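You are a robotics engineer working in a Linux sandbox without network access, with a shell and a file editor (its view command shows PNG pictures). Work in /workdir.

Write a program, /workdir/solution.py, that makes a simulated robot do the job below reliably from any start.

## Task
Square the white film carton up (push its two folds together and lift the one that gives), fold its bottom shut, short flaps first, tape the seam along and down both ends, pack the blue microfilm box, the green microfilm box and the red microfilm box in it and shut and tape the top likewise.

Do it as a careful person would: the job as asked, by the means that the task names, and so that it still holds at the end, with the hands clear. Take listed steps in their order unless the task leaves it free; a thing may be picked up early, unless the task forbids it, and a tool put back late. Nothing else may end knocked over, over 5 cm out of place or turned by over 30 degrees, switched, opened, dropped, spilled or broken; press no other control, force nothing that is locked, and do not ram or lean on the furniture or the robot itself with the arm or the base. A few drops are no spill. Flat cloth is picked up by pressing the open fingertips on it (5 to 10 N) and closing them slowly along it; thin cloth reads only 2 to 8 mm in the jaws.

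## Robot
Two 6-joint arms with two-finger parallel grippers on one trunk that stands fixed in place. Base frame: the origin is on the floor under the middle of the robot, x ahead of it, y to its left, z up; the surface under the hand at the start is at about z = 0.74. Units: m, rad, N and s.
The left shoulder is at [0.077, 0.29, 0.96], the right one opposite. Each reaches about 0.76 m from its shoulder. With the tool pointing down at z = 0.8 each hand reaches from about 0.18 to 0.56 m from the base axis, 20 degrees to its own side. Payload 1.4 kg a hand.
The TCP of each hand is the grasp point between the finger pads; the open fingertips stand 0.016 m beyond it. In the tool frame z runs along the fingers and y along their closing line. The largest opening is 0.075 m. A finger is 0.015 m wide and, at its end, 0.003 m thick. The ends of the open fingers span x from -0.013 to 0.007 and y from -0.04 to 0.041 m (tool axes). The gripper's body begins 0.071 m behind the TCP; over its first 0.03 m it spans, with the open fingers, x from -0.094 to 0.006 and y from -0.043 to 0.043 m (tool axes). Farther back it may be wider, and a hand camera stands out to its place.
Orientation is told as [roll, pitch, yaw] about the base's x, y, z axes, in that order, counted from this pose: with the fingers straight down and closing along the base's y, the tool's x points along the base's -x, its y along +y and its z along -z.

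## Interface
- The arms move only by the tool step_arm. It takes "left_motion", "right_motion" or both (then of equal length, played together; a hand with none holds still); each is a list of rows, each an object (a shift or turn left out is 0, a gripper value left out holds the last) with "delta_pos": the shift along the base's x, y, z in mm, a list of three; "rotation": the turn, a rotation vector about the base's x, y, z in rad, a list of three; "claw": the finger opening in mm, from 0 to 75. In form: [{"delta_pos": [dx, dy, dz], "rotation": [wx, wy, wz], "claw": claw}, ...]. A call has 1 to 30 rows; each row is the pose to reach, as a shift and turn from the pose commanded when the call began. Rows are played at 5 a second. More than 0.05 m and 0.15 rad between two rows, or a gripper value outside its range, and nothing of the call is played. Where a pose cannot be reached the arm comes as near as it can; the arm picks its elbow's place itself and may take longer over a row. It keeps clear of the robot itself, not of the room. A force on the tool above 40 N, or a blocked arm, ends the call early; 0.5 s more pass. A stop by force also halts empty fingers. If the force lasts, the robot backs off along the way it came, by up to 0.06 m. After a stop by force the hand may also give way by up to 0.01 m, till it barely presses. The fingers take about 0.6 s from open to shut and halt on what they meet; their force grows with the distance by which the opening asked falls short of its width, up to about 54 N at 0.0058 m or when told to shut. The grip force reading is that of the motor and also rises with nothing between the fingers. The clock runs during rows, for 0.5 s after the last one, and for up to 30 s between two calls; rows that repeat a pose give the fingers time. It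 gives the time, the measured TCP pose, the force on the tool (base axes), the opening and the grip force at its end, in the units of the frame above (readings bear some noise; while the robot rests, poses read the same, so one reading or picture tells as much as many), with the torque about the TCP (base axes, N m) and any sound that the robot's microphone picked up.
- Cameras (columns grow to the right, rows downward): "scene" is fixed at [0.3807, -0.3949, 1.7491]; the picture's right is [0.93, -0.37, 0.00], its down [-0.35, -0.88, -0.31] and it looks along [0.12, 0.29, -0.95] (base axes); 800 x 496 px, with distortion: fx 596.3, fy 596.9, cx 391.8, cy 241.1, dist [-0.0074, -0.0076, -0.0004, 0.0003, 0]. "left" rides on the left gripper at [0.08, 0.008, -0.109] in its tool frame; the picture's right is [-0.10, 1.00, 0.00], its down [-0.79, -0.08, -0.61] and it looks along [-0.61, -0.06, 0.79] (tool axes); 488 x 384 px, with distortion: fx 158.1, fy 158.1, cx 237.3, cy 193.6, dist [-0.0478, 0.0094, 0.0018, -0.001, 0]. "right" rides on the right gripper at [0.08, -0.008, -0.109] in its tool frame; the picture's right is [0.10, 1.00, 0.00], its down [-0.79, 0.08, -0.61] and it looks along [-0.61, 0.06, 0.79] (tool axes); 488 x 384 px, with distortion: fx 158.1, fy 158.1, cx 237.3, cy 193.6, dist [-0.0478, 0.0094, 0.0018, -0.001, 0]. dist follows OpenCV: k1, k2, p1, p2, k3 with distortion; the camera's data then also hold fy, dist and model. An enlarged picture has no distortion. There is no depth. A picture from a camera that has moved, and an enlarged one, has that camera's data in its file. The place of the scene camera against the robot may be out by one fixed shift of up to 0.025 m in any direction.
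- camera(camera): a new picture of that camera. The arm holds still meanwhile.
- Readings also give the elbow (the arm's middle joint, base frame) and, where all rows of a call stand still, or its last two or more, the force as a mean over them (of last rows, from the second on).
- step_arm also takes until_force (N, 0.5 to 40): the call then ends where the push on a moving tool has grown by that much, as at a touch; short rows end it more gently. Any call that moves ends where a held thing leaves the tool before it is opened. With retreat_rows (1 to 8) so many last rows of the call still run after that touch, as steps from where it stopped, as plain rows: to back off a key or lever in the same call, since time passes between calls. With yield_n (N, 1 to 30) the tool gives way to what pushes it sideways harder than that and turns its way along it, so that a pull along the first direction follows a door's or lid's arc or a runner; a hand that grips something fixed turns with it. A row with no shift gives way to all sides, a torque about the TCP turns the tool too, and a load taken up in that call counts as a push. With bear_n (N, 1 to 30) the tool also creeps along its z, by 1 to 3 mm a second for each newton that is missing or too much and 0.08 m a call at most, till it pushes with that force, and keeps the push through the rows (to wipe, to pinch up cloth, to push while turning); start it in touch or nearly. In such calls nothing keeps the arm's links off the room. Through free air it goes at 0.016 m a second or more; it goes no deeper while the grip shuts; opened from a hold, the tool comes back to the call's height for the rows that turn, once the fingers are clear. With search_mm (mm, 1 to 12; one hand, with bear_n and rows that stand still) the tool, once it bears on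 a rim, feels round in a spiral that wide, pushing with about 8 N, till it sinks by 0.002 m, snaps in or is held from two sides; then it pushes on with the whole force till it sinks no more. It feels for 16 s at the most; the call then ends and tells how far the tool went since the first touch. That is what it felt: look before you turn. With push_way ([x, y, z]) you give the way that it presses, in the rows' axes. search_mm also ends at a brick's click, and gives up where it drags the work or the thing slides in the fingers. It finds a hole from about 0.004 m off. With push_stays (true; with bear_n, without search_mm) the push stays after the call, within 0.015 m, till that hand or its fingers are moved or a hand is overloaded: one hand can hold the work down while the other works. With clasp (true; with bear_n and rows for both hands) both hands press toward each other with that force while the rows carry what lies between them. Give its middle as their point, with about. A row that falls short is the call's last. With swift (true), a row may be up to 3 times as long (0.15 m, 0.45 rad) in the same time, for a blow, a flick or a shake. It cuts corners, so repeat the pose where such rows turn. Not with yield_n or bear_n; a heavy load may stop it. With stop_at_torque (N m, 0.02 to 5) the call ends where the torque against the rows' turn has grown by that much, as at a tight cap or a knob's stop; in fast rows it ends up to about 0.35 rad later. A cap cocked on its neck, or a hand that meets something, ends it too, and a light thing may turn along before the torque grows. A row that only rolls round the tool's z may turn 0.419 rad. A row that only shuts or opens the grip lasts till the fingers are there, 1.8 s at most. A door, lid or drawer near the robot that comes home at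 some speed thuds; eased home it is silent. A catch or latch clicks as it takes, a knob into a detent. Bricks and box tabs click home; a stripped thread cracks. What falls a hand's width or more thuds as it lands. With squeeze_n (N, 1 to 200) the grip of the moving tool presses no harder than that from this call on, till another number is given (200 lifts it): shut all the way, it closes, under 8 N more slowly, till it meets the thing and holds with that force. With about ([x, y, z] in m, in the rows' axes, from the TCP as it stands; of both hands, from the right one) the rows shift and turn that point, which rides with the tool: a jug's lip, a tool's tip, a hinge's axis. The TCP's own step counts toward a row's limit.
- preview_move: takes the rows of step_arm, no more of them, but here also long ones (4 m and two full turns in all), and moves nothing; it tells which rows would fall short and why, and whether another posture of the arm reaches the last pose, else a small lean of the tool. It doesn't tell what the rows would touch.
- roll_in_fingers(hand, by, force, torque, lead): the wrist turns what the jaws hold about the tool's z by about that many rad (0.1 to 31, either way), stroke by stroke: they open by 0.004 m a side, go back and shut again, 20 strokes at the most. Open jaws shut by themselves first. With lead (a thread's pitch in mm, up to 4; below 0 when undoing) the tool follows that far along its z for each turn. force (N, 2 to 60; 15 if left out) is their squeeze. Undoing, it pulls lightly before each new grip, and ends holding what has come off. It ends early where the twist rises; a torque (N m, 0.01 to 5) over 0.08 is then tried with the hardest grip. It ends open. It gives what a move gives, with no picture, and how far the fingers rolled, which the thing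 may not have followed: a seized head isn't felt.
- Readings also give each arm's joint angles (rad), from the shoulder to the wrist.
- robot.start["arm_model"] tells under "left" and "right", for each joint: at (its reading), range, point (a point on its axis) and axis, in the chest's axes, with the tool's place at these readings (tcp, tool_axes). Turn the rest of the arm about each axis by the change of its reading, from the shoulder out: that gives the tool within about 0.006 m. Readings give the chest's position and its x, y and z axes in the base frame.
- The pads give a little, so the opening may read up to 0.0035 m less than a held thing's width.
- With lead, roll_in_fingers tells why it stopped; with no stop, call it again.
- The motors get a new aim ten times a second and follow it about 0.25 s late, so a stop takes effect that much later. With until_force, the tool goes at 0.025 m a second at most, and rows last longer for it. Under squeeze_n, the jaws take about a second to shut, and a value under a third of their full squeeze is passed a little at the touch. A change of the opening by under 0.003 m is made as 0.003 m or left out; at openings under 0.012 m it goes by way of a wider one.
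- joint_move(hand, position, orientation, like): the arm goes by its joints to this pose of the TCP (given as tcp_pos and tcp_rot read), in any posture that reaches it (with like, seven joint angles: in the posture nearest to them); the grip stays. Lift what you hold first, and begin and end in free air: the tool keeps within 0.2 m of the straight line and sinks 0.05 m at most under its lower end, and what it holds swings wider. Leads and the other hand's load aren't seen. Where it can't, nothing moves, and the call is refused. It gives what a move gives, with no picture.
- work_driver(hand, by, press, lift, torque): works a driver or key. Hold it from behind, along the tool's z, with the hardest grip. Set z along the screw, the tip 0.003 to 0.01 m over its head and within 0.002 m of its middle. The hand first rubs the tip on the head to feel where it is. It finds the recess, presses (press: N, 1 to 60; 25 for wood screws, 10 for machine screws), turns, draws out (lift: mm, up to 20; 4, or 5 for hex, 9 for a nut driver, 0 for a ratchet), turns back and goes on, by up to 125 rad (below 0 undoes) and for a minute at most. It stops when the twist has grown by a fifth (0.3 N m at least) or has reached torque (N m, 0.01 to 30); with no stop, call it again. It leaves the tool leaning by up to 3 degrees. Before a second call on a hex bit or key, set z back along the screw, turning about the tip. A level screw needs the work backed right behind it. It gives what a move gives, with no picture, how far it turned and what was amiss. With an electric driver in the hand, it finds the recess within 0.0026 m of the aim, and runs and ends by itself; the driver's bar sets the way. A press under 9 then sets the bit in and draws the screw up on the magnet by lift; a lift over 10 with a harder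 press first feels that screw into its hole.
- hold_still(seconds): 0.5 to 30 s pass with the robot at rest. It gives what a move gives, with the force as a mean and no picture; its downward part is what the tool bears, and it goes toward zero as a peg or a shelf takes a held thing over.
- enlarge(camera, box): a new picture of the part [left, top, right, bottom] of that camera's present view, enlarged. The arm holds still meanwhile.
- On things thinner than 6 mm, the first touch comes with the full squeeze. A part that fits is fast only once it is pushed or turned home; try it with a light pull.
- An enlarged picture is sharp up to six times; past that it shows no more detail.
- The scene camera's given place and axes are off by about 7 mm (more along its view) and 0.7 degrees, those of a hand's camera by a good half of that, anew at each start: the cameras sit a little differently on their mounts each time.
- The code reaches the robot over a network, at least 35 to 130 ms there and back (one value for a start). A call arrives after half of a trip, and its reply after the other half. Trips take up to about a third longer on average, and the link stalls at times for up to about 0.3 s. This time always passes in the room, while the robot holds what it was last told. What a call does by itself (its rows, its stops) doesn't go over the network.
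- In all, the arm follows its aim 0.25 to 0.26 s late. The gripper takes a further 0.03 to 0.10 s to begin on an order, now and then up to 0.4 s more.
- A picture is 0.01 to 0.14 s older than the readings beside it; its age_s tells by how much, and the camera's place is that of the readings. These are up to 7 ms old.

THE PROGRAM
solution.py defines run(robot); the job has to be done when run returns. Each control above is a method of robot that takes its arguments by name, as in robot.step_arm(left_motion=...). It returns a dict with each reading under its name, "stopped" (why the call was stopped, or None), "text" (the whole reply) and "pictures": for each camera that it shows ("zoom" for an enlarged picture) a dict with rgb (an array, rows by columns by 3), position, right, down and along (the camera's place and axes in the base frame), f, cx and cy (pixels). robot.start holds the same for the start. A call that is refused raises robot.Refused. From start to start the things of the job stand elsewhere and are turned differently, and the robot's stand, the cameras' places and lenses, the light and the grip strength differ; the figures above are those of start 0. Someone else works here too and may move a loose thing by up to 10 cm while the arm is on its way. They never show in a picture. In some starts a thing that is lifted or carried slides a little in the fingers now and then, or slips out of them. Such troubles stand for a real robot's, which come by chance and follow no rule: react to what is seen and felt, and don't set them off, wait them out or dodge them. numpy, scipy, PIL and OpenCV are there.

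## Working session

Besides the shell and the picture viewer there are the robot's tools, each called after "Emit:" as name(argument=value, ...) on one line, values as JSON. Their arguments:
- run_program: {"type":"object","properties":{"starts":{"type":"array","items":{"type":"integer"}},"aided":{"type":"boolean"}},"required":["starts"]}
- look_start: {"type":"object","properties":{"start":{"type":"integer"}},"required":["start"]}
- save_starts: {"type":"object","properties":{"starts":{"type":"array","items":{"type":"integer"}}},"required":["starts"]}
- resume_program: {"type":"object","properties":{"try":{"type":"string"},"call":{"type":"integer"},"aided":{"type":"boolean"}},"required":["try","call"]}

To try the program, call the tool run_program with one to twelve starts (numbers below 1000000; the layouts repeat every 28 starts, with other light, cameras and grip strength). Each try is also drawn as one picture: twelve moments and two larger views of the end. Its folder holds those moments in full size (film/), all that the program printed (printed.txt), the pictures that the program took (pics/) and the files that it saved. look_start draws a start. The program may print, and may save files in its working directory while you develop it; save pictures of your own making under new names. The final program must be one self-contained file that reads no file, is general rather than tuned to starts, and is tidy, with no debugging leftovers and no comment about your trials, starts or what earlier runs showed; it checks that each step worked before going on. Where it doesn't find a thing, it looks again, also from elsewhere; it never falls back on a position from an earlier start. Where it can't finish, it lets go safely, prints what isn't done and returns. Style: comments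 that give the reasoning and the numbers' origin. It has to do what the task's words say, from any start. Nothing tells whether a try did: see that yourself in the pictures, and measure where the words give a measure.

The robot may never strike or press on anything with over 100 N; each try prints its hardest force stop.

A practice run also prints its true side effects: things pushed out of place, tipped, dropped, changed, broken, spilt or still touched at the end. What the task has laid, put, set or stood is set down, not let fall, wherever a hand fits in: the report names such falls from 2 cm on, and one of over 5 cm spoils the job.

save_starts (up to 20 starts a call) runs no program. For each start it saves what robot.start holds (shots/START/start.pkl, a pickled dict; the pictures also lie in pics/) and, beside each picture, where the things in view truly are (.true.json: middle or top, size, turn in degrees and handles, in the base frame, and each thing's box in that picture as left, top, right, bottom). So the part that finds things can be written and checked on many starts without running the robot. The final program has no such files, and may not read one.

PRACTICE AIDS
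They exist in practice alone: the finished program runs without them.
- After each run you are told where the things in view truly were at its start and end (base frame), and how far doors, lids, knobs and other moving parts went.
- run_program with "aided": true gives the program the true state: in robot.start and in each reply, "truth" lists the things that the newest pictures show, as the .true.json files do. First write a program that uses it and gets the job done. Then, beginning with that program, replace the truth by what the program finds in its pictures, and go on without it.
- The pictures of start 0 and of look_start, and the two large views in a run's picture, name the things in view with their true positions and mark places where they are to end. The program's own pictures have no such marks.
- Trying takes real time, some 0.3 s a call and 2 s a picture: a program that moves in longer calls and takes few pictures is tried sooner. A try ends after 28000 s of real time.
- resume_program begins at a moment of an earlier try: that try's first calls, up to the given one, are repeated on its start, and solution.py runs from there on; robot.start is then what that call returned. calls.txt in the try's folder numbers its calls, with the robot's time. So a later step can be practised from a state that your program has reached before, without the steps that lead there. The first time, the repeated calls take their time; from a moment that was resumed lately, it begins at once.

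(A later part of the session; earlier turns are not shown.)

```bash
cd /workdir && cat p/55_tape.py; sed -n 1,420p p/60_job.py
```

```text
# ---------------------------------------------------------------- taping

ROLLER_FORCE = 6                           # N; the tape takes from about 3 N on
IN_HAND = app(inv(TAPING_GRIP), ROLLER)
# The tape is heard to come off the roll once every 20 mm: that makes 3 times for a tail and 12 for the seam.
TAIL, SEAM = 3, 12


class Taper:
    """Leads the gun's roller over the shut carton. Points are y, z and the gun's lean, in the frame of the
    carton's top; `out` is the normal of a face. At the end of its long lever the roller is up to 10 mm
    from where it is read, so the faces are felt for, and the way along them is counted by ear."""

    def __init__(self, hands, top):
        self.hands, self.top = hands, top
        self.offset = 0.004 * EX           # where the roller is read, less where it truly is; it sags toward the robot
        self.rips = 0

    def tool(self, point, shift=0.0):
        return self.top @ moved(gun_at(*point), self.offset + shift) @ TAPING_GRIP

    def aim(self, point, out=EZ, lift=0.0, force=0.0):
        return self.hands.pushing("right", self.tool(point, out * lift), -force * self.top[:3, :3] @ out, IN_HAND)

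    def height(self, point, out):
        """How far the roller stands off the face, as that is thought to lie."""
        return np.dot(out, app(inv(self.top) @ self.hands.at("right"), IN_HAND) - self.offset - (0, *point[:2]))

    def lead(self, *aims):
        self.hands.move("right", list(aims), step=0.005, turn=0.05, rest=1)
        self.hands.check_grip("right")
        if "snap" in self.hands.heard and self.rips < TAIL:        # it had caught on the other seam's tail
            self.rips = 0
        self.rips += "rip" in self.hands.heard
        log("      roller", (1e3 * (app(inv(self.top) @ self.hands.at("right"), IN_HAND) - self.offset)).round(), (1e3 * self.offset).round(), self.hands.heard, dev_roller(self) if self.hands.heard and self.rips % 3 == 0 else "")  #D

    def feel(self, point, out, start=0.016):
        """Come down on a face till the roller stays behind its aim. In free air it trails by 4 mm at most."""
        for lift in np.arange(start, -0.035, -0.005):
            self.lead(self.aim(point, out, lift))
            height = self.height(point, out)
            if height > lift + 0.007:
                self.offset += out * height
                log("    felt", dev_roller(self))  #D
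                return
        raise Failed("the roller does not meet the carton")

    def press(self, point, out):
        """Roll on to a point. False if the roller has gone over an edge."""
        self.lead(self.aim(point, out, 0, ROLLER_FORCE))
        if self.height(point, out) < -0.006 and abs(point[0]) > 0.08 and point[1] > -0.025:
            return False
        self.offset += out * self.height(point, out)
        return True

    def lay(self, points, out, total):
        """Roll through the points, less than 20 mm apart, till the tape has been heard so often in all.
        Returns the point reached."""
        k = last = 0
        shifts = [0.012, -0.024, 0.034, -0.044]
        while k < len(points) and self.rips < total:
            before = self.rips
            if not self.press(points[k], out):
                if k > 1 or not shifts:
                    break
                # It has slipped off backward, so it is set down again a little farther on.
                self.lead(self.aim(points[0], out, 0.012))
                self.offset += 0.007 * unit([0, *np.subtract(points[1], points[0])[:2]])
                self.lead(self.aim(points[0], out, 0.012), self.aim(points[0], out))
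                k, shifts = -1, shifts[:-1]
            elif self.rips > before:
                last = k
            elif math.dist(points[k][:2], points[last][:2]) > 0.038:
                if not shifts:
                    break
                # The tape only takes within 13 mm of the seam: go back, and try to one side, then the other.
                self.lead(self.aim(points[k], out), self.aim(points[k], out, 0.012))
                self.offset[0] += shifts.pop(0)
                self.lead(self.aim(points[last], out, 0.012), self.aim(points[last], out))
                k = last - 1
            k += 1
        if self.rips < total:
            raise Failed("the tape has not taken all along")
        return points[min(max(k, 1), len(points)) - 1]


# ---------------------------------------------------------------- the job

BENCH_Y = -0.16         # the carton is taped here, where the right hand can lead the gun round both ends
PACK_Y = 0.09           # and packed here, where the left hand reaches straight down into all of it
SLOTS = (-0.062, 0, 0.062)     # along the carton: room for a finger between boxes, and for the gripper at the ends
CARTON_WEIGHT = 1.2
CLEAR_Y = 0.27          # while it is squared, the carton leans out to y = 0.245


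class Job(Carrier):
    def __init__(self, robot):
        super().__init__(robot)
        self.packed = []
        self.levels = 3 * CARD, 0.0        # of the flat carton and of the table, as the fingertips feel them

    def flat_place(self):
        """Flat, the carton is 0.286 m deep; that fits between the table's edge and the leaflet."""
        return flat_pose(max(0.445, self.front + 0.15), BENCH_Y, 0, TABLE)

    def standing_place(self):
        """A turn of 3 degrees keeps both arms away from their joints' stops while folding and taping."""
        return flat_pose(max(0.43, self.front + 0.1), BENCH_Y, rad(3), TABLE)

    def packing_place(self):
        return flat_pose(max(0.39, self.front + 0.1), PACK_Y, 0, TABLE)

    def survey(self):
        if not self.calibrated:
            self.calibrate()
        view = self.view()
        self.read_table(view)
        seen = {colour: spot_box(view, colour) for colour in COLOURS}
        self.loose = {colour: T for colour, T in seen.items() if T is not None}
        self.find_carton()
        for name in KINDS:
            if name not in self.loose:
                self.find(name)

    def park_gun(self):
        """Lay the gun out of the right arm's way, and turned so that it can be taken for taping."""
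        self.bring_gun(self.free("gun", [flat_pose(max(0.36, self.front + 0.06), y, rad(yaw), TABLE + GUN_HALF[2])
                                         for y in (-0.67, -0.65, -0.63) for yaw in (30, 40)], 0.015))

    def park_boxes(self):
        """Stand the boxes where they leave room for the work, and can be taken from straight above."""
        carton = Carton(self.packing_place(), True, lower=SHUT)
        # A straight hand reaches 0.55 m out; a deep stand leaves just room for three boxes in a row.
        first = max(self.front + 0.028, 0.28)
        xs = np.arange(first, 0.551, min(0.085, (0.55 - first) / 2))
        row = [flat_pose(x, y, rad(yaw), TABLE + BOX[2]) for between_them in (0, 0.02, 0.04, 0.06)
               for y in (0.35, 0.33, 0.4, 0.45) for x in xs + between_them for yaw in (90, 270)]

        def parked(colour, T):
            later = Room({**{name: box for name, box in self.obstacles().items()
                             if not name.startswith((colour, "carton"))}, **carton.plates()})
            corners = block(T, BOX)
            return (corners[:, 1].min() > CLEAR_Y and corners[:, 1].max() < self.left_edge + 0.01
                    and any(self.fits(colour, T, grip, later, 0.004) for grip in PACKING_GRIPS))

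        for _ in range(6):
            for colour in COLOURS:
                if colour not in self.packed and colour not in self.loose:
                    self.find(colour)
            waiting = [c for c in COLOURS if c not in self.packed and not parked(c, self.loose[c])]
            if not waiting:
                return
            plans = []
            for colour in waiting:
                places = [T for T in self.free(colour, row, 0.03) if parked(colour, T)]
                if plan := self.plan_shift(colour, self.loose[colour], BOX_GRIPS, [places]):
                    plans.append((plan[0], self.loose[colour][1, 3], colour, places))
            if not plans:
                del self.loose[waiting[0]]
                raise Failed("no grip reaches the %s box" % waiting[0])
            _, _, colour, places = max(plans)      # the one with the most room round it, and of those the leftmost
            self.shift(colour, BOX_GRIPS, [places])
        raise Failed("the boxes are still in the way")

    def drag(self):
        """Slide the flat carton to the bench under a fingertip of each hand."""
        goal = self.flat_place()
        for _ in range(4):
            self.look()
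            start = self.carton.place
            shift, turn = apart(start, goal)
            if shift < 0.022 and turn < rad(6):
                return

            def tip(hand, place, height, force=0.0):
                point = app(place, [-0.03, spots[hand], height])
                out = (point - self.arm[hand].point[0]) * [1, 1, 0]
                lean = np.interp(np.linalg.norm(out), [0.4, 0.56, 0.6], [0, rad(22), rad(28)])
                T = tip_pose(point, axes(unit(out) * math.sin(lean) - EZ * math.cos(lean), -out))
                return self.pushing(hand, T, -force * EZ)

            # If the left hand can't reach it yet, the right one begins alone, on the carton's middle.
            spots = {"left": 0.07, "right": -0.2}
            if math.dist(app(start, [-0.03, 0.07, 0])[:2], self.arm["left"].point[0, :2]) > 0.6:
                spots = {"right": -WIDE}
            for hand in spots:
                self.travel(hand, tip(hand, start, 0.05), 0.0)
            self.check_carton()
            self.go(**{h: tip(h, start, 0.012) for h in spots}, step=0.01)
            self.go(**{h: tip(h, start, 0.004, 5) for h in spots}, step=0.004, rest=2)
            ends = {h: goal @ inv(start) @ self.at(h) for h in spots}
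            self.go(**{h: [tip(h, between(start, goal, f), 0.004, 5) for f in np.linspace(0.1, 1, 10)] for h in spots},
                    step=0.012, rest=2)
            self.catch_up(ends)
            self.carton.place = goal
            self.go(**{h: raised(self.at(h), 0.04) for h in spots}, step=0.01)
        raise Failed("the flat carton does not follow the fingers")

    def look(self):
        view = self.find_carton()
        self.check_boxes(view)
        return view

    def square(self):
        """The left fingertip holds the lower layer by the ledge where its long flap sticks out, 4 mm
        beyond the short flap above. The right one pushes the right fold toward the left one and, as it
        gives, lifts it along its arc. A crease only keeps 90 degrees after a bend to 135 held for 25 s."""
        if abs(self.carton.square - 90) <= 10:
            return
        if self.carton.square == FLAT:
            self.drag()
        place = self.carton.place

        def left(x, z):
            return place @ tip_pose([x, 0, z], leaning(1, 10, 28))

        def right(point, angle=0):
            tilt = np.interp(angle, [0, 50, 90, 170], [0.25, 0.6, 0.7, 0.4])
            pitch = np.interp(angle, [90, 130], [0.4, 0.2])        # its camera has to pass the left wrist
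            return place @ tip_pose(point, rot(EX, tilt) @ rot(EY, -pitch) @ DOWN, (0, 0.003, 0.016))

        def arc(angle, r=0.155):
            way = rot(EX, -rad(angle))
            return right([0, -LONG, 0.003] + way @ [0, -r, -np.interp(angle, [0, 20], [-low, 0.004])], angle)

        self.travel("left", left(-0.11 if self.carton.square == FLAT else -0.165, 0.04), 0.0)
        self.travel("right", right([0, -0.308, 0.04]), 0.0)
        self.check_carton()
        if self.carton.square == FLAT:
            # The fingertips are not quite where they are read, so both feel for their level first.
            self.go(left(-0.11, 0.022), right([0, -0.308, 0.014]), step=0.01)
            self.go(left(-0.11, 0), right([0, -0.308, -0.008]), step=0.004, rest=1)
            self.levels = app(self.at("left"), TIP)[2] - TABLE, app(self.at("right"), (0, 0.003, 0.016))[2] - TABLE
            log("    levels", *self.levels)  #D
            self.move("left", left(-0.11, self.levels[0] + 0.01), step=0.01)
        top, low = self.levels
        self.move("left", [left(-0.165, top + 0.01), left(-0.165, top - 0.004)], step=0.01)
        self.move("left", left(-0.134, top - 0.004), step=0.004)
        self.go(left(-0.132, top - 0.02), right([0, -0.303, low + 0.002]), step=0.004)
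        self.maybe = [replace(self.carton, square=angle) for angle in (90, 80, 100, 65, 45, 25, FLAT)]
        self.move("right", [arc(angle) for angle in (*range(0, 20, 2), *range(20, 136, 5))], step=0.01)
        self.wait(25)
        self.move("right", [arc(angle) for angle in range(130, 74, -5)] + [arc(65, 0.2)])
        self.move("left", [left(-0.15, top + 0.03), left(-0.19, top + 0.06)], step=0.015)
        self.carton.square = 90.0
        self.withdraw("left")
        self.look()
        if abs(self.carton.square - 90) > 10:
            raise Failed("the carton has not stayed square")

    def stand_up(self, goal):
        """Raise the lying carton by its upper long flap, so that the end that faced the robot points up.
        That is mostly a roll of the wrist. Its far lower edge slides toward the robot meanwhile."""
        if self.carton.standing:
            return
        after = replace(self.carton, place=goal, standing=True, square=90.0)
        depth = after.middle()[2, 3] - TABLE
        start = self.carton.place @ pose([depth, -2 * WIDE * math.cos(rad(self.carton.square)), 0])

        def grip(angle, slant):
            edge = between(start, goal @ pose(-(WIDE + CARD) * EX), np.interp(angle, [10, 65], [0, 1]))
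            middle = edge @ pose(EZ * np.interp(angle, [0, 10, 70, 90], [0, 0.008, 0.008, 0]), rot(EY, rad(angle - 90)))
            # The wrist's pitch ends short of the lying flap's level, so at first it bends that a little.
            return middle @ pose([WIDE + CARD, 0, depth]) @ edge_grip(slant, np.interp(angle, [0, 45], [22, 0]))

        def way(slant):
            poses = [grip(angle, slant) for angle in range(0, 91, 5)]
            return [moved(poses[0], -0.04 * start[:3, 0])] + poses + [moved(poses[-1], [0, 0.03, 0.035])]

        poses = max(map(way, range(55, 81, 5)), key=lambda poses: min(map(self.arm["left"].slack, poses)))
        self.withdraw("right")
        self.travel("left", poses[0], 0.055, margin=0.015)
        self.check_carton()
        self.move("left", poses[1], step=0.01)
        self.grip_flaps("left")
        self.maybe = [after, replace(self.carton, place=moved(self.carton.place, -0.1 * EX))]
        self.move("left", [self.pushing("left", T, CARTON_WEIGHT / 2 * EZ) for T in poses[2:-2]] + [poses[-2]],
                  step=0.012, turn=0.045, rest=2)
        self.jaws("left", 0.024)
        self.move("left", poses[-1], step=0.012)
        self.carton = after
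        self.look()
        if not self.carton.standing:
            raise Failed("the carton has fallen back")

    def carry_carton(self, goal):
        """Set the standing carton at goal, by its two open short flaps."""
        weight = CARTON_WEIGHT + sum(KINDS[colour].weight for colour in self.packed)

        def grips(carton, lift=0.0):
            return [self.pushing(h, raised(carton.middle() @ flap_grip(SIDE[h]), lift),
                                 (lift > 0) * weight / 2 * EZ, (0, 0, 0)) for h in HANDS]

        for _ in range(3):
            shift, turn = apart(self.carton.place, goal)
            if shift < 0.018 and turn < rad(4):
                return
            before, after = self.carton, replace(self.carton, place=goal)
            for hand, T in zip(HANDS, grips(before)):
                self.travel(hand, backed(T, 0.055), 0.055, margin=0.015)
            self.check_carton()
            self.go(*grips(before), step=0.012)
            self.grip_flaps(*HANDS)
            self.go(*map(list, zip(grips(before, 0.01), grips(after, 0.01))), step=0.012, turn=0.05, rest=1)
            self.go(*grips(after), step=0.005, rest=1)
            self.go(claw=dict.fromkeys(HANDS, 0.03), rest=3)
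            self.go(*[backed(self.aim[h], 0.055) for h in HANDS], step=0.02)
            self.carton = after
            self.look()
        raise Failed("the carton does not stay where it is set down")

    def grip_flaps(self, *hands):
        self.go(claw=dict.fromkeys(hands, 0.0), rest=2, squeeze_n=30)
        self.wait(0.5)
        self.check_flaps(*hands)

    def check_flaps(self, *hands):
        """A flap reads 3 mm in the jaws; less if it has slid out, more if it has jammed and prises them open."""
        log("    flap", *[self.width(h) for h in hands])  #D
        if not all(0.0012 < self.width(h) < 0.006 for h in hands):
            raise Failed("a flap is not squarely between the fingers")

    def push_over(self):
        """Push the taped carton to the middle of the table, with two spread fingertips on its right end."""
        def tips(place, gap):
            return place @ tip_pose([0, -LONG - CARD - gap, 0.15], leaning(-1, 40, 20))

        start = self.carton.place
        goal = flat_pose(start[0, 3], 0, 0, TABLE)
        if start[1, 3] > -0.025:
            return
        self.travel("right", tips(start, 0.035), JAWS_OPEN, margin=0.018)
        self.check_carton()
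        self.move("right", [tips(start, 0.004), tips(goal, 0.002)], step=0.008, rest=1)
        self.move("right", tips(goal, 0.035), step=0.015)
        self.carton.place = goal
        self.look()

    def lay_down(self):
        """Lay the carton on its far side, so that its open flaps face the robot. With those under it there
        is nothing to grip, so it is clasped between two fingertips on its end walls. They are set off its
        centre of mass, so that it swings most of the way round when lifted; lowering it about its far
        edge does the rest."""
        if not self.carton.standing:
            return
        self.push_over()
        carton, goal = self.carton, flat_pose(max(0.51, self.front + 0.155), 0, 0, TABLE)
        pivot = np.array([-0.068, 0, 0.15])
        span = 2 * (LONG + CARD)

        def tips(axle, turn, press=0.0, lift=0.0, back=0.0):
            # The wrists have only just the range for this slant, and less of it farther apart.
            slant = 77 - 150 * back
            return [self.pushing(h, axle @ pose(SIDE[h] * (span / 2 + back) * EY) @ clasp(SIDE[h], slant, turn),
                                 lift * EZ - SIDE[h] * press * axle[:3, 1]) for h in HANDS]

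        def carry(axles, turn, step):
            self.go(*map(list, zip(*[tips(axle, turn, 10, CARTON_WEIGHT / 2) for axle in axles])), step=step, rest=2)

        axle = carton.place @ pose(pivot)
        for hand, T in zip(HANDS, tips(axle, -30, back=0.026)):
            self.travel(hand, T, 0.0, margin=0.015)
        self.check_carton()
        self.go(*tips(axle, -30), step=0.008)
        # The fingertips are not quite where they are read, so the carton itself tells their distance.
        for _ in range(2):
            self.go(*tips(axle, -30, 10), step=0.005, rest=2)
            left, right = (app(inv(axle) @ self.at(h), (0.005, 0, 0.016)) for h in HANDS)
            span = left[1] - right[1]
            log("    span", span, left, right, self.reply["left_ft_force"], self.reply["right_ft_force"])  #D
            if abs(span - 2 * (LONG + CARD)) > 0.022:
                raise Failed("the fingertips have not met the carton's end walls")
        arm = pivot - (WIDE + CARD) * EX
        arc = [goal @ pose(rot(EY, rad(angle)) @ arm - (WALL + FLAP) * EX) for angle in np.linspace(66, 90, 5)]
        height = np.linalg.norm(arm) + 0.016
        after = Carton(goal, upper=carton.lower, lower=carton.upper)
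        self.maybe = [after, replace(carton, place=goal)]
        carry([pose(app(carton.place, [pivot[0] + 0.05, 0, height]), goal[:3, :3])], 10, 0.008)
        carry([moved(arc[0], [-0.01, 0, TABLE + height - arc[0][2, 3]])], 10, 0.012)
        self.wait(1)
        self.view()  #D
        carry(arc, 10, 0.008)
        self.go(*tips(arc[-1], 10, back=0.004), step=0.006)
        self.go(*tips(arc[-1], 0, back=0.026), step=0.012)
        self.carton = after
        self.look()
        if self.carton.standing:
            raise Failed("the carton has not turned over")

    def crease(self, most):
        """Fold both short flaps in at once, so that the pushes cancel. Held down for a while, they spring
        back only halfway. Between slippery fingertips the open tube would fold up flat again, so the pads
        do the first part; from there on the flaps themselves keep it square."""
        def tips(shape, *angles):
            return [[self.carton.top() @ shape(SIDE[h], angle) for angle in angles] for h in HANDS]

        if self.carton.upper[1] < 20:
            for hand, (T,) in zip(HANDS, tips(fork, -16)):
                self.travel(hand, backed(T, 0.06), FORK, margin=0.015)
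            self.check_carton()
            self.go(*tips(fork, -16, *range(-5, 56, 5)), step=0.012)
            self.wait(8)
            self.view()  #D
            self.go(*tips(fork, *range(50, 14, -5)))
            self.go(*[backed(self.aim[h], 0.055) for h in HANDS], step=0.02)
            self.carton.upper = (0, 25, 0, 25)
            self.look()
        for hand, (T,) in zip(HANDS, tips(creaser, 0)):
            self.travel(hand, T, 0.0, margin=0.015)
        self.check_carton()
        self.go(*tips(creaser, *np.linspace(10, most, 12)))
        self.wait(12)
        self.go(*tips(creaser, *np.linspace(most, 45, 7)))
        self.go(*[raised(T, 0.05) for T, in tips(creaser, 40)])
        self.carton.upper = (0, 52, 0, 52)

    def close(self):
        """Shut the upper flaps, the short ones first. The left hand stays on them till they are taped."""
        if self.carton.upper == OPEN:
            self.carry_carton(self.standing_place())
        if self.carton.upper[1] < 50:
            self.crease(108 if self.carton.lower == OPEN else 100)        # with boxes inside they go no deeper
        self.look()
        top = self.carton.top()
        if not self.carton.taped:
            self.fold_far_flap(top)
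            if self.carton.upper[0] < 20:
                self.crease_near_flap(top)
        self.hold_lid(top)

    def check_down(self, hand, top):
        """The fingertips are as low as the lid only if the flap under them is shut."""
        tip = app(inv(top) @ self.at(hand), TIP)
        log("    down", hand, tip)  #D
        if not -0.008 < tip[2] < CARD + 0.008:
            raise Failed("a long flap is not shut")

    def swing(self, top, side, first, last):
        """Fold the long flap that the left jaws hold from one angle to another."""
        angles = np.linspace(first, last, abs(last - first) // 5 + 1)[1:]
        self.move("left", [top @ long_grip(side, angle) for angle in angles])
        self.check_flaps("left")

    def fold_far_flap(self, top):
        """The left hand folds it over the short flaps, and the right one takes over and keeps it down.
        It jams on the edge of a short flap that is still 10 mm up, so at first these are held down."""
        near, _, far, _ = self.carton.upper
        self.travel("left", top @ backed(long_grip(1, far), 0.06), 0.042, margin=0.018)
        if far < 35:
            self.travel("right", top @ presser(0.08), 0.0, margin=0.015)
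        self.check_carton()
        if far < 35:
            self.move("right", self.pushing("right", top @ presser(-0.003), -4.5 * EZ), step=0.01, rest=1)
        self.move("left", top @ long_grip(1, far), step=0.01)
        self.grip_flaps("left")
        if far < 35:
            self.swing(top, 1, far, 25)
            self.swing(top, 1, 25, 45)
            self.move("right", top @ presser(0.09), step=0.02)
        self.swing(top, 1, 45, 75)
        self.carton.upper = (near, 90, 73, 90)
        # Any steeper, the flap's spring would drive the carton out from under the fingertips.
        self.travel("right", top @ anchor(73, 0.025), 0.0, margin=0.012)
        self.move("right", self.pushing("right", top @ anchor(73), -6 * EZ), step=0.008, rest=1)
        self.jaws("left", 0.012)
        self.go(raised(top @ backed(long_grip(1, 73), 0.06), 0.004), self.pushing("right", top @ anchor(78), -8 * EZ),
                step=0.01)
        self.move("right", self.pushing("right", top @ anchor(90), -14 * EZ), step=0.006, rest=2)
        self.carton.upper = (near, 90, 90, 90)
        self.check_down("right", top)

    def crease_near_flap(self, top):
        """A fingertip can't fold a fresh long flap: it would shove the carton round instead."""
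        self.travel("left", top @ backed(long_grip(-1, 0), 0.06), 0.042, margin=0.012)
        self.move("left", top @ long_grip(-1, 0), step=0.01)
        self.grip_flaps("left")
        self.swing(top, -1, 0, 75)
        self.wait(6)
        self.swing(top, -1, 75, 45)
        self.jaws("left", 0.016)
        self.move("left", top @ backed(long_grip(-1, 45), 0.06), step=0.012)
        self.carton.upper = (SPRUNG, 90, 90, 90)

    def hold_lid(self, top):
        """One left fingertip folds the near flap down, which takes 5 N; the other lands on the far one."""
        if self.carton.taped:
            self.travel("left", top @ holder(90, 0.03), STRADDLE, margin=0.012)
            way = [(90, 0), (90, 12)]
        else:
            self.travel("left", raised(top @ holder(25), 0.03), STRADDLE, margin=0.012)
            way = [(25, 0), (36, 2), *((angle, 4.5) for angle in range(45, 91, 5)), (90, 12)]
        aims = [self.pushing("left", top @ holder(angle), -force * top[:3, :3] @ on_flap(-EX, 0, angle, 0)[2])
                for angle, force in way]
        self.move("left", aims, step=0.008, rest=2)
        self.check_down("left", top)
        self.bear("left", -15 * EZ)
        self.carton.upper = SHUT
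        if not self.carton.taped:
            self.let_up("right")
            self.bear("left", -15 * EZ)
        self.find_carton(enough=0.15)          # the left arm may hide most of it
        self.check_down("left", self.carton.top())

    def tape(self):
```

```bash
cd /workdir && sed -n 421,600p p/60_job.py; cat dry.py; cat dev.py | head -120; cat ed.py; cat mk.py
```

```text
        """Lead the gun's roller up the right end wall, along the seam and down the left end wall."""
        self.park_gun()
        if "left" not in self.pressing:
            self.close()
        self.take("gun", lambda T: TAPING_GRIP)
        park, top = self.held["right"][2], self.carton.top()
        gun = Taper(self, top)
        wall, lid = LONG + CARD + ROLLER_R, CARD + ROLLER_R
        points = [(-wall, z, -20) for z in np.arange(-0.05, 0.04, 0.006)]
        self.travel("right", gun.tool(points[0], -0.04 * EY), margin=0.02, step=0.03)
        self.check_carton()
        gun.feel(points[0], -EY)
        felt = gun.offset[1]                   # pressing bends the arm, so the light touch tells more
        end = gun.lay(points, -EY, TAIL)
        # The flaps' cut edges would catch the roller, so it is lifted round the corners.
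        gun.lead(gun.aim(end, -EY, 0.004))
        # The tail is last heard 8 mm under the edge; if it was later, the gun has slid down in the fingers.
        gun.offset[1:] = felt, max(end[1] + 0.008, 0)
        points = [(y, lid, 15) for y in np.arange(-0.11, -0.05, 0.006)]
        gun.lead(gun.aim((-wall - 0.004, lid + 0.014, -10)), gun.aim(points[0], EZ, 0.016))
        gun.feel(points[0], EZ, start=0.006)
        end = gun.lay(points, EZ, TAIL + 2)
        # The tape now holds the flaps, and the left hand gets out of the way.
        self.carton.taped = True
        self.let_up("left")
        self.withdraw("left", 0.0)
        ys = [*np.arange(end[0] + 0.01, 0.07, 0.01), *np.arange(0.075, 0.14, 0.005)]
        end = gun.lay([(y, lid, np.interp(y, [-0.03, 0.07], [15, 80])) for y in ys], EZ, TAIL + SEAM)
        gun.offset[1] += end[0] - (LONG - 0.01)
        points = [(wall, z, 95) for z in np.arange(-0.006, -0.076, -0.008)]
        gun.lead(gun.aim((LONG - 0.01, lid + 0.012, 85)), gun.aim((wall + 0.016, lid + 0.008, 90)),
                 gun.aim(points[0], EY, 0.016))
        # The carton would slide away from the roller on its end wall, so the left hand comes back on the lid.
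        self.travel("left", top @ steadier(0.025), margin=0.015)
        self.move("left", [top @ steadier(), self.pushing("left", top @ steadier(), -10 * EZ)], step=0.006, rest=1)
        self.check_down("left", top)
        self.bear("left", -14 * EZ)
        gun.feel(points[0], EY, start=0.01)
        z = gun.lay(points, EY, 2 * TAIL + SEAM)[1] - 0.004
        # The tape parts at the blade as the gun is carried off.
        gun.lead(gun.aim((wall, z, 95), EY, 0, ROLLER_FORCE), gun.aim((wall + 0.004, z, 95)),
                 gun.aim((wall + 0.03, z + 0.01, 92)))
        self.let_up("left")
        self.withdraw("left")
        self.set_down("right", park)
        view = self.look()
        seam = view.px(app(self.carton.top(), [(0, y, CARD) for y in np.linspace(-0.11, 0.11, 23)])).astype(int)
        covered = grown(view.colour["orange"], 3)[seam[:, 1], seam[:, 0]].mean()
        log("    covered", covered)  #D
        if covered < 0.85:
            raise Failed("the tape does not cover the seam")

    def pack(self):
        """Stand the boxes side by side across the carton. High up the arm only reaches with a leaning
        hand, and only the carton's left end; so each box goes in there and straightens on the way down."""
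        for colour, y in zip(COLOURS, SLOTS):
            if colour in self.packed:
                continue
            self.carry_carton(self.packing_place())

            def choose(T):
                room = self.room([colour])
                return max(PACKING_GRIPS, key=lambda grip: self.fits(colour, T, grip, room, 0.004))

            def over(y, height):
                T = self.carton.place @ flat_pose(-0.016, y, np.pi * (grip[0, 0] > 0), 2 * CARD + BOX[2]) @ grip
                lean = np.interp(height, [0.02, 0.22], [0, rad(28)])
                return pose(T[:3, 3] + EZ * height, rot(self.carton.place[:3, 1], -lean) @ T[:3, :3])

            self.take(colour, choose)
            grip = self.held["left"][1]
            self.travel("left", over(SLOTS[-1], 0.225), margin=0.016, step=0.03)
            self.check_carton()
            self.check_grip("left")
            way = [over(SLOTS[-1], height) for height in np.linspace(0.205, 0.025, 10)] + [over(y, 0.02)]
            self.move("left", [self.pushing("left", T) for T in way], step=0.012)
            self.lower("left", over(y, 0.001))
            log("    in", app(inv(over(y, 0)), self.at("left")[:3, 3]), self.reply["left_ft_force"])  #D
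            self.check_grip("left")
            if apart(self.at("left"), over(y, 0))[0] > 0.018:
                raise Failed("the %s box does not go down into the carton" % colour)
            self.release("left")
            self.jaws("left", 0.052)
            self.packed.append(colour)
            self.move("left", [over(y, 0.045), over(SLOTS[-1], 0.06), over(SLOTS[-1], 0.15)], step=0.02)
        self.look()

    def return_gun(self):
        """A tilted hand can take the gun from farther than it can lay it flat; then it comes as near as it can."""
        if "gun" in self.home:
            home = self.home["gun"]
            nearer = unit((self.arm["right"].point[0] - home[:3, 3]) * [1, 1, 0])

            def near(shift, turn):
                return [moved(home, nearer * shift) @ flat_pose(0, 0, rad(side * turn)) for side in (-1, 1)]

            self.bring_gun([home] + near(0.008, 6), near(0.015, 15), near(0.03, 20))
        for hand in HANDS:
            self.withdraw(hand)

    def steps(self):
        return [("finding the things", self.survey),
                ("moving the tape gun aside", self.park_gun),
                ("moving the boxes aside", self.park_boxes),
                ("squaring the carton", self.square),
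                ("standing it bottom up", lambda: self.stand_up(self.standing_place())),
                ("folding the bottom shut", self.close),
                ("taping the bottom", self.tape),
                ("laying the carton on its side", self.lay_down),
                ("standing it upright", lambda: self.stand_up(self.packing_place())),
                ("packing the boxes", self.pack),
                ("folding the top shut", self.close),
                ("taping the top", self.tape),
                ("putting the tape gun back", self.return_gun)]

    def free_hand(self, hand):
        """Take a hand off whatever it touches, and set down what it still holds."""
        if hand in self.held and self.width(hand) < KINDS[self.held[hand][0]].width - 0.008:
            self.release(hand)
        if hand in self.pressing:
            self.let_up(hand)
        elif self.gap(hand, "") < 0.015:
            self.move(hand, self.pushing(hand, self.at(hand)), step=0.01)
            if hand not in self.held:
                self.jaws(hand, min(self.width(hand) + 0.02, JAWS_OPEN))
            self.back_off(hand)

    def let_go(self, keep_lid=False):
        """After a mishap: free both hands and bring them out of the way. The left one may stay on the lid."""
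        hands = [h for h in HANDS if not (keep_lid and h in self.pressing and not self.carton.taped)]
        for hand in hands:
            with suppress(Exception):
                self.free_hand(hand)
        if "left" in hands and self.carton is not None and self.carton.upper[2] > SPRUNG and not self.carton.taped:
            self.carton.upper = (min(self.carton.upper[0], SPRUNG), 87, SPRUNG, 87)
        for hand in 2 * hands:                 # one arm may be in the other's way the first time
            with suppress(Exception):
                if hand in self.held:
                    self.set_down(hand, self.held[hand][2])
                self.withdraw(hand)

    def attempt(self, name, step):
        """Do a step; after a mishap let go, look again and go on from what is there, up to four times."""
        for count in range(4):
            try:
                if count:
                    self.let_go(keep_lid=count == 1)
                    if self.calibrated:
                        self.look()
                if step not in (self.survey, self.park_gun, self.return_gun) and "left" not in self.pressing:
                    self.park_boxes()
                step()
                return True
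            except Exception as trouble:       # whatever it is, the hands must not be left where they are
                print("Trouble with %s: %s." % (name, trouble))
                isinstance(trouble, Failed) or log(traceback.format_exc())  #D
                log("    TROUBLE", name, trouble)  #D
                self.view()  #D
        return False


def run(robot):
    job = Job(robot)
    steps = job.steps()
    for k, (name, step) in enumerate(steps):
        if not job.attempt(name, step):
            job.let_go()
            if step != job.return_gun:
                with suppress(Exception):
                    job.return_gun()
                    steps.pop()
            print("Not done: %s." % "; ".join(name for name, _ in steps[k:]))
            return
    print("The carton is packed, shut and taped.")
# kinematic dry run with perfect perception: reach, clearance and planning for given layouts
exec(open('dev.py').read())
VERB=os.environ.get('V')
def log(*a):
    if VERB: print(*a)
class Refused(Exception): pass
class Fake:
    Refused=Refused
    def __init__(s,st):
        s.start=st; s.r={k:v for k,v in st.items() if k not in('pictures',)}; s.r.update(stopped=None,text=''); s.cmd={h:tool(st,h) for h in HANDS}; s.t=0; s.reset()
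    def reset(s): s.m={h:(99,None) for h in HANDS}; s.g={}; s.aa=9
    def dev_gun(s,*a): pass
    def camera(s,**k): pass
    def hold_still(s,seconds): s.t+=seconds; return s.r
    def step_arm(s,**k):
        j=s.job; room=j.room(); M={h:k[h+'_motion'] for h in HANDS if h+'_motion' in k}; base=dict(s.cmd); s.r=dict(s.r)
        for i in range(len(next(iter(M.values())))):
            s.t+=0.2
            for h,rows in M.items():
                w=rows[i]; T=pose(base[h][:3,3]+np.array(w['delta_pos'])/1e3,cv2.Rodrigues(np.array(w['rotation']))[0]@base[h][:3,:3])
                d,a=apart(T,s.cmd[h]); assert d<0.05 and a<0.15,(d,a)
                s.cmd[h]=T; q=A[h].ik(T,-0.5)
                if q is None: raise Failed('unreachable %s %s'%(h,T[:3,3]))
                mm=np.minimum(q-A[h].lo,A[h].hi-q); s.m[h]=min(s.m[h],(round(np.degrees(mm.min())),int(mm.argmin())+1))
                if 'claw' in w: s.r[h+'_width']=max(w['claw']/1e3,getattr(j,'_w',0) if 'squeeze_n' in k else 0)
                s.r[h+'_tcp_pos']=T[:3,3]; s.r[h+'_tcp_rot']=Rotation.from_matrix(T[:3,:3]@DOWN).as_euler('xyz'); s.r[h+'_joint angles']=np.insert(q,2,0)
                B=A[h].balls(q,gripper_balls(s.r[h+'_width'])); n=len(gripper_balls(0))
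                keep=np.r_[gripper_balls(0)[:,2]<-0.06,np.ones(len(B)-n,bool)]
                for nme,g in zip(room.names,room.gaps(B[keep])): key=h[0]+':'+nme.split()[0]; s.g[key]=min(s.g.get(key,9),g)
            Bs=[A[h].balls(np.array(s.r[h+'_joint angles'])[JOINTS],gripper_balls(0.02)) for h in HANDS]; s.aa=min(s.aa,ball_gap(*Bs))
        s.t+=0.5; s.r['heard']=''; return s.r
class Dry(Job):
    def view(s,camera='scene'): return s
    def calibrate(s): pass
    def spot(s,name,camera,near=None): return near
    def find(s,name): raise Failed('find '+name)
    def find_carton(s,enough=0):
        s.maybe=[]
        s.step_aside(np.vstack(carton_parts(s.carton))); return s
    def check_carton(s): pass
    def bear(s,hand,f): s.pressing.add(hand)
    def check_down(s,*a): pass
    def check_boxes(s,v): pass
    def survey(s): s.step_aside()
    def take(s,name,choose): s._w=KINDS[name].width; Job.take(s,name,choose); s._w=0
    def catch_up(s,e): pass
    def check_flaps(s,*h): pass
    def grip_flaps(s,*h): s.go(claw=dict.fromkeys(h,0.003))
    def pushing(s,hand,T,*a):
        P=Job.pushing(s,hand,T,*a); s.__dict__.setdefault('_c',[]).append((P,T)); s._c=s._c[-60:]; return P
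    def at(s,hand):
        X=Job.at(s,hand)
        for P,T in s.__dict__.get('_c',[])[::-1]:
            if np.allclose(P,X,atol=1e-6): return T
        return X
    colour={'orange':np.ones((9,9),bool)}
    def px(s,p): return np.zeros((3,2))
    def measure_gun(s,*a): return 0.0
def _feel(s,point,out,start=0.016):
    for l in (start,-0.01): s.lead(s.aim(point,out,l))
def _lay(s,points,out,total):
    if total==5: points=points[:4]
    if total==15: points=[p for p in points if p[0]<0.115]
    for p in points: s.lead(s.aim(p,out,0,ROLLER_FORCE))
    return points[-1] if total!=18 else points[5]
Taper.feel=_feel; Taper.lay=_lay
def dev_roller(s): return ''
def spot(view,name,near=None): return near
LAY=pickle.load(open(os.environ.get('L','layouts0.pkl'),'rb'))
def dry(n,first=0,last=99,quiet=False):
    L=LAY[n]; r=Fake(start(n)); j=Dry(r); r.job=j; j.calibrated=True; j.front,j.left_edge=float(os.environ.get('E',L['front'])),L['left']; j.leaflet=L['leaflet']; j.carton=Carton(L['carton'],square=FLAT); j.loose=dict(L['loose'])
    for k,(name,step) in enumerate(j.steps()):
        if k>last: break
        r.reset(); t=time.time(); err=''
        try: step()
        except Failed as e: err='FAILED '+str(e)
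        g={k:round(v*1e3) for k,v in r.g.items() if v<0.012}
        if k>=first and (not quiet or err or g or min(m[0] for m in r.m.values())<3): print(n,k,name[:22],'t=%.0f cpu=%.1f'%(r.t,time.time()-t),*[r.m[h] for h in HANDS],'arms %.0f'%(r.aa*1e3),g,err)
        if err: return j
    return j
if __name__=='__main__':
    for n in sys.argv[1].split(',') if sys.argv[1]!='all' else sorted(LAY): dry(int(n),*map(int,sys.argv[2:]),quiet=bool(os.environ.get('Q')))
import json,pickle,glob,os,sys,time,itertools
from PIL import Image
for f in sorted(glob.glob('/workdir/p/*.py')): exec(compile(open(f).read(),f,'exec'))
if os.path.exists('/workdir/v/a.jpg'): os.remove('/workdir/v/a.jpg')
np.set_printoptions(precision=3, suppress=True, linewidth=220)
def loadpic(path):
    path=path.replace('.png','')
    p=json.load(open(path+'.json')); p['rgb']=np.array(Image.open(path+'.png').convert('RGB')); return p
def start(s): return pickle.load(open(f'/workdir/shots/{s}/start.pkl','rb'))
def last(n=0): return sorted(glob.glob('/workdir/runs/*'),key=os.path.getmtime)[-1-n]
def mont(ims,out,cols=3,w=None,labels=None):
    ims=[np.array(Image.open(i).convert('RGB')) if isinstance(i,str) else i for i in ims]
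    w=w or ims[0].shape[1]
    ims=[cv2.resize(i,(w,int(i.shape[0]*w/i.shape[1])),interpolation=cv2.INTER_AREA if w<i.shape[1] else cv2.INTER_CUBIC) for i in ims]
    h=max(i.shape[0] for i in ims); R=(len(ims)+cols-1)//cols
    W=np.zeros((R*h,cols*w,3),np.uint8)
    for k,i in enumerate(ims):
        if i.ndim==2: i=np.dstack([i]*3)
        i=i.copy()
        if labels: cv2.putText(i,str(labels[k]),(3,14),0,0.5,(255,255,0),1)
        W[k//cols*h:k//cols*h+i.shape[0],k%cols*w:k%cols*w+w]=i
    Image.fromarray(W).save('/workdir/v/'+out,quality=90)
S6=start(6); A={h:Arm(S6,h) for h in HANDS}
def calls(d):
    """all logged calls of a run folder, pictures lazily attached as ['file']"""
    f=open(d+'/calls.pkl','rb'); L=[]
    try:
        while 1: L.append(pickle.load(f))
    except Exception: pass
    F=sorted([p for p in glob.glob(d+'/pics/*.png') if int(os.path.basename(p).split('_')[0])],key=lambda p:int(os.path.basename(p).split('_')[0]))
    C=[c for c in L if c['name'] in ('camera','enlarge')]
    for c,p in (zip(C,F) if L[0]['t']<1 else zip(C[::-1],F[::-1])): c['file']=p
    T={}; R={}
    for c in L:
        c['dir']=d; R={**R,**c['reply']}; c['reply']={**R,'truth':c['reply'].get('truth',[])}
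        T=dict(T); T.update({t['name'].replace('white film ',''):t for t in c['reply'].get('truth',[])}); c['truth']=T
    return L
def tool(r,h): return pose(r[h+'_tcp_pos'],Rotation.from_euler('xyz',r[h+'_tcp_rot']).as_matrix()@DOWN)
def undist(p): return cv2.undistort(p['rgb'],np.array([[p['f'],0,p['cx']],[0,p.get('fy',p['f']),p['cy']],[0,0,1]]),np.array(p.get('dist',np.zeros(5)),float))
def draw(im,v,parts,col=(255,255,0),k=1):
    for q in parts: cv2.polylines(im,[cv2.convexHull(np.int32(16*((np.clip(v.px(q),-2000,2000)+0.5)*k-0.5)))],True,col,1,cv2.LINE_AA,4)
    return im
PAL={'table':(60,110,160),'white':(255,255,255),'blue':(0,0,255),'green':(0,255,0),'red':(255,0,0),'orange':(255,160,0)}
def classes(v):
    im=np.zeros(v.shape+(3,),np.uint8)
    for n,c in PAL.items(): im[v.colour[n]]=c
    im[~v.open]//=2
    return im
def log(*a): print(*a)
def job_at(c,s=6):
    class R: pass
    r=R(); r.start=pickle.load(open(c['dir']+'/start.pk','rb')); b=Job(r); b.reply=c['reply']
    for k,v in pickle.loads(c['belief']).items(): setattr(b,k,Carton(**v[1]) if isinstance(v,tuple) and len(v)==2 and isinstance(v[0],str) and v[0]=='Carton' else v)
    if hasattr(b,'zeros'):
        for h in HANDS: b.arm[h].at=b.model[h].at-b.zeros[h]
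    return b
def rundir(r): return sorted(glob.glob('/workdir/runs/%s*'%r))[0]
def pics(r,tag=''): return [c for c in calls(rundir(r)) if 'file' in c and tag in c['tag']]
def view_at(c):
    b=job_at(c); p=loadpic(c['file']); cam=c['file'].split('_')[-1][:-4]
    if not isinstance(b.fix,dict): return b,p,View(p,b.fix if cam=='scene' else np.eye(4),b.bare)
    return b,p,View(p,b.fix[cam] if cam=='scene' else b.at(cam)@b.fix[cam]@inv(b.read(cam)),b.bare,b.tint.get(cam))
def overlay(c):
    b,p,v=view_at(c); im=undist(p)
    if b.carton is not None: draw(im,v,carton_parts(b.carton),(255,0,0))
    return im
def true_roller(c):
    b=job_at(c); T=c['truth']; t=T['red tape gun']; I=T['carton inside']; top=b.carton.top()
    C=flat_pose(*I['top'][:2],wrap(rad(I['yaw']+90),np.pi),top[2,3])
    G=b.at('right')@inv(TAPING_GRIP)
    x=unit(app(inv(G),t['centre'])-app(inv(G),t['handles'][0])); R=cv2.Rodrigues(np.cross(unit([0.0905,0.017,0]),x))[0]
    return dict(true=1e3*app(inv(C),t['centre']+G[:3,:3]@R@ROLLER),read=1e3*app(inv(top)@G,ROLLER),centre=1e3*app(inv(G),t['centre']),handle=1e3*app(inv(G),t['handles'][0]),carton=1e3*(inv(top)@C)[:2,3],yaw=np.degrees(yaw_of(inv(top)@C)))
def sub(f,a,b):
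    import glob
    f=glob.glob('/workdir/p/%s*'%f)[0] if len(f)==2 else f
    s=open(f).read(); assert a in s,(f,a); open(f,'w').write(s.replace(a,b))
def between(f,a,b,new):
    import glob
    f=glob.glob('/workdir/p/%s*'%f)[0] if len(f)==2 else f
    s=open(f).read(); i=s.index(a); j=s.index(b,i) if b else len(s); open(f,'w').write(s[:i]+new+s[j:])
# usage: mk.py [final] [files...]   dev build unless 'final'; RES="run step" resumes
import sys,glob,os,pickle,base64,zlib,py_compile
a=sys.argv[1:]; os.chdir('/workdir')
src=''.join(open(f).read() for f in sorted(glob.glob('p/*.py')))
if a[:1]==['final']:
    src=''.join(l for l in src.splitlines(True) if not l.rstrip().endswith('#D'))
else:
    src+=open('d/spy.py').read()
    res={}
    for item in filter(None,os.environ.get('RES','').split(';')):
        r,k=item.split(); d=glob.glob('runs/%s*'%r)[0]
        S=[]
        try:
            f=open(d+'/steps.pkl','rb')
            while 1: S.append(pickle.load(f))
        except (EOFError,OSError): pass
        if k[0]=='t':
            f=open(d+'/calls.pkl','rb'); C=[]
            try:
                while 1: C.append(pickle.load(f))
            except EOFError: pass
            for c in C: tt=c['t']=c['reply'].get('time_s') or tt
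            c=min((c for c in C if c['belief']),key=lambda c:abs(c['t']-float(k[1:])))
            s=dict(step=-1,name=c['tag'],t=c['t'],snapshot=c['belief'],start=pickle.load(open(d+'/start.pk','rb')))
        else: s=[s for s in S if s['step']==int(k)][0]
        calls=[l.split() for l in open(d+'/calls.txt')]
        n,t=max((int(c[0]),float(c[1])) for c in calls if c[0].isdigit() and float(c[1])<=s['t']+0.051 and c[3] in('step_arm','hold_still'))
        print('resume',os.path.basename(d),'call',n,s['name'],s['t'],t); res[t]=base64.b64encode(zlib.compress(pickle.dumps(s)))
    src+='\nRESUME = %r\nOPT = %s\n'%(res,os.environ.get('OPT','{}'))
    src+=''.join(open(f).read() for f in a or ['d/run.py'])
open('solution.py','w').write(src); py_compile.compile('solution.py',doraise=True)
```

```bash
cd /workdir && ls runs | tail -12; cat sm.sh lg.sh; cat d/spy.py d/run.py; grep -n "take red\|TROUBLE" runs/103_start153/log.txt | head -20
```

```text
102_start157
102_start158
102_start159
102_start160
102_start161
102_start162
102_start163
103_start153
103_start158
103_start160
103_start162
104_start158
# summary of runs: sm.sh from-number
for d in /workdir/runs/*; do n=$(basename $d | cut -d_ -f1); if [ $n -ge $1 ] && [ $n -le ${2:-999} ]; then echo "##### $(basename $d) $(grep '^==' $d/log.txt | tail -1)"; grep -B0 'TROUBLE\|STOP\|Failed\|Error\|thud\|of reach' $d/log.txt | grep -v '^    raise' | cut -c1-200 | head -${N:-12}; fi; done
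# usage: lg.sh [run-prefix] [from-pattern]
if [ -z "$1" ]; then p=$(ls -d /workdir/runs/* | tail -1 | cut -d_ -f1); else p=/workdir/runs/$1; fi
for d in $p*; do echo "##### $(basename $d)"; if [ -n "$2" ]; then sed -n "/$2/,\$p" $d/log.txt; else cat $d/log.txt; fi | grep -v '^  File\|^    [a-z]*\.[a-z_]*(\|\^\^\|~~\|Traceback\|^    raise\|^    ok = \|^$' | cut -c1-260; done


# ================================================================ development harness (not part of the final file)
import builtins, pickle, base64, zlib, traceback, time as _time
np.set_printoptions(precision=3, suppress=True, linewidth=220)
_log = open('log.txt', 'w')
def log(*a): builtins.print(*a, file=_log, flush=True)
class Spy:
    def __init__(s, robot):
        s.r = robot; s.Refused = robot.Refused; s.start = robot.start; s.truth = {}; s.tag = ''; s.f = open('calls.pkl', 'wb'); s.job = None; s.t = robot.start['time_s']
        s.note('start', {}, robot.start)
        pickle.dump({**{k: v for k, v in robot.start.items() if k not in ('pictures', 'text', 'truth')}, 'pictures': {'scene': {'position': robot.start['pictures']['scene']['position']}}}, open('start.pk', 'wb'))
    def note(s, name, kw, r):
        s.t = r.get('time_s', s.t)
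        for t in r.get('truth', []): s.truth[t['name'].replace('white film ', '')] = t
        q = {k: v for k, v in r.items() if k not in ('pictures', 'text')}
        q['pictures'] = {c: {k: v for k, v in p.items() if k != 'rgb'} for c, p in r.get('pictures', {}).items()}
        b = s.job.snapshot() if s.job is not None and name in ('camera', 'enlarge') else None
        pickle.dump(dict(name=name, kw={k: v for k, v in kw.items() if 'motion' not in k}, t=s.t, reply=q, tag=s.tag, belief=b), s.f); s.f.flush()
        for l in r.get('text', '').split('\n'):
            if 'reach' in l or 'short' in l: log('      %.1f' % s.t, l[:400])
            if 'heard' in l: log('      %.1f' % s.t, l[:100])
        if r.get('stopped'): log('      %.1f STOP' % s.t, r['stopped'][:150])
    def dev_gun(s, G, top):
        t = s.truth.get('red tape gun')
        if t: log('    gun true-believed', app(inv(top), t['centre']) - app(inv(top), G[:3, 3]), t)
    def __getattr__(s, name):
        def f(**kw):
            r = getattr(s.r, name)(**kw); s.note(name, kw, r); return r
        return f
def snapshot(job):
    def plain(v): return ('Carton', vars(v).copy()) if isinstance(v, Carton) else v
    return pickle.dumps({k: plain(v) for k, v in vars(job).items() if k not in ('robot', 'arm', 'model', 'reply', 'maybe') and not k.startswith('_')} | {'zeros': {h: job.model[h].at - job.arm[h].at for h in HANDS}})
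def restore(job, blob):
    for k, v in pickle.loads(blob).items(): setattr(job, k, Carton(**v[1]) if isinstance(v, tuple) and len(v) == 2 and isinstance(v[0], str) and v[0] == 'Carton' else v)
    for h in HANDS: job.arm[h].at = job.model[h].at - job.zeros[h]
    del job.zeros
    if getattr(job, 'gun_home', None) is not None: job.home['gun'] = job.gun_home
Hands.snapshot = snapshot
def dev_roller(g):
    r = g.hands.robot
    if not OPT.get('true'): return ''
    r.camera(camera='scene'); T = r.truth; t = T['red tape gun']; I = T['carton inside']
    C = flat_pose(*I['top'][:2], wrap(rad(I['yaw'] + 90), np.pi), g.top[2, 3])
    G = g.hands.at('right') @ inv(TAPING_GRIP)
    x = unit(app(inv(G), t['centre']) - app(inv(G), t['handles'][0])); h = unit([0.0905, 0.017, 0])
    R = cv2.Rodrigues(np.cross(h, x))[0]
    return 'TRUE %s carton %s %.0f' % ((1e3 * app(inv(C), t['centre'] + G[:3, :3] @ R @ ROLLER)).round(), (1e3 * (inv(g.top) @ C)[:2, 3]).round(), np.degrees(yaw_of(inv(g.top) @ C)))
def dev_calibration(job, S, x):
    fix, sheet, z, m = S.unpack(x); o, t = S.misfits(x); eye = S.scene.T[:3, 3]
    log('    eye', (1e3 * (app(fix, eye) - eye)).round(), np.degrees(rotvec(fix[:3, :3])).round(1), 'rim', round(np.median(np.abs(np.concatenate(o))), 2), sum((np.abs(a) < 1.5).sum() for a in o))
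    for h in HANDS: log('    ', h, np.degrees(z[h]).round(1), (1e3 * m[h][:3, 3]).round(), 'tips', [round(float(np.hypot(*a)), 1) for (at, _), a in zip(S.tips, t) if at[0] == h])
def truth_line(robot):
    T = robot.truth; o = ''
    if 'carton' in T:
        t = T['carton']; o += 'C %s yaw %s tilt %s' % (t['centre'], t['yaw'], t['tilt'])
        o += ''.join(' %s=%.0f' % (n.split()[1][:2] + n.split()[2][0], t['now']) for n, t in sorted(T.items()) if 'now' in t and abs(t['now']) > 2.5 and n not in ('carton back wall', 'carton right wall'))
    for n, t in T.items():
        if 'box' in n or 'gun' in n: o += ' | %s %s %.0f%s' % (n[0] if 'box' in n else 'G', t['centre'], t['yaw'], ' TILT %s' % t['tilt'] if t['tilt'] else '')
    return o
def run(robot):
    first = 0
    resumed = robot.start['time_s'] > 1
    if resumed:
        rec = pickle.loads(zlib.decompress(base64.b64decode(RESUME[min(RESUME, key=lambda t: abs(t - robot.start['time_s']))]))); first = rec['step']
        robot.start = {**rec['start'], **robot.start, 'pictures': rec['start']['pictures']}
    robot = Spy(robot); job = Job(robot); robot.job = job
    start = {k: v for k, v in robot.start.items() if k not in ('pictures', 'text', 'truth')}
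    start['pictures'] = {'scene': {'position': robot.start['pictures']['scene']['position']}}
    if resumed: restore(job, rec['snapshot'])
    first = OPT.get('first', first)
    exec(OPT.get('pre', ''))
    f = open('steps.pkl', 'wb')
    for k, (name, step) in enumerate(job.steps()):
        if k < first or k > OPT.get('until', 99): continue
        pickle.dump(dict(step=k, name=name, t=robot.t, snapshot=job.snapshot(), start=start), f); f.flush()
        robot.tag = name; log('== %d %s t=%.0f cpu=%.0f' % (k, name, robot.t, _time.process_time()))
        try:
            ok = job.attempt(name, step) if OPT.get('retry') else (step(), True)[1]
        except Exception:
            log(traceback.format_exc()); ok = False; builtins.print('FAIL', k, name, traceback.format_exc().splitlines()[-1])
        log('   ', truth_line(robot))
        if not ok:
            for c in ('scene', 'left', 'right'): robot.camera(camera=c)
            break
    else:
        k = OPT.get('until', 98) + 1
        pickle.dump(dict(step=k, name='next', t=robot.t, snapshot=job.snapshot(), start=start), f); f.flush()
        builtins.print('ok t=%.0f' % robot.t)
26:    take red [0.67  0.057 1.878] False
27:    take red [0.669 0.056 1.874] False
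28:    take red [0.67  0.056 1.848] False
29:    take red [0.669 0.056 1.878] False
30:    take red [0.669 0.056 1.888] False
31:    take red [0.669 0.057 1.878] False
32:    TROUBLE moving the boxes aside the red box could not be gripped
34:    take red [0.67  0.057 1.878] False
35:    take red [0.67  0.055 1.854] False
36:    take red [ 0.67   0.056 -1.26 ] False
37:    take red [0.67  0.057 1.878] False
38:    take red [0.67  0.057 1.874] False
39:    take red [ 0.67   0.056 -1.26 ] False
40:    TROUBLE moving the boxes aside the red box could not be gripped
42:    take red [0.67  0.057 1.878] False
43:    take red [0.67  0.057 1.878] False
44:    take red [0.67  0.056 1.858] False
45:    take red [0.67  0.057 1.878] False
46:    take red [0.669 0.056 1.888] False
47:    take red [0.67  0.057 1.874] False
```

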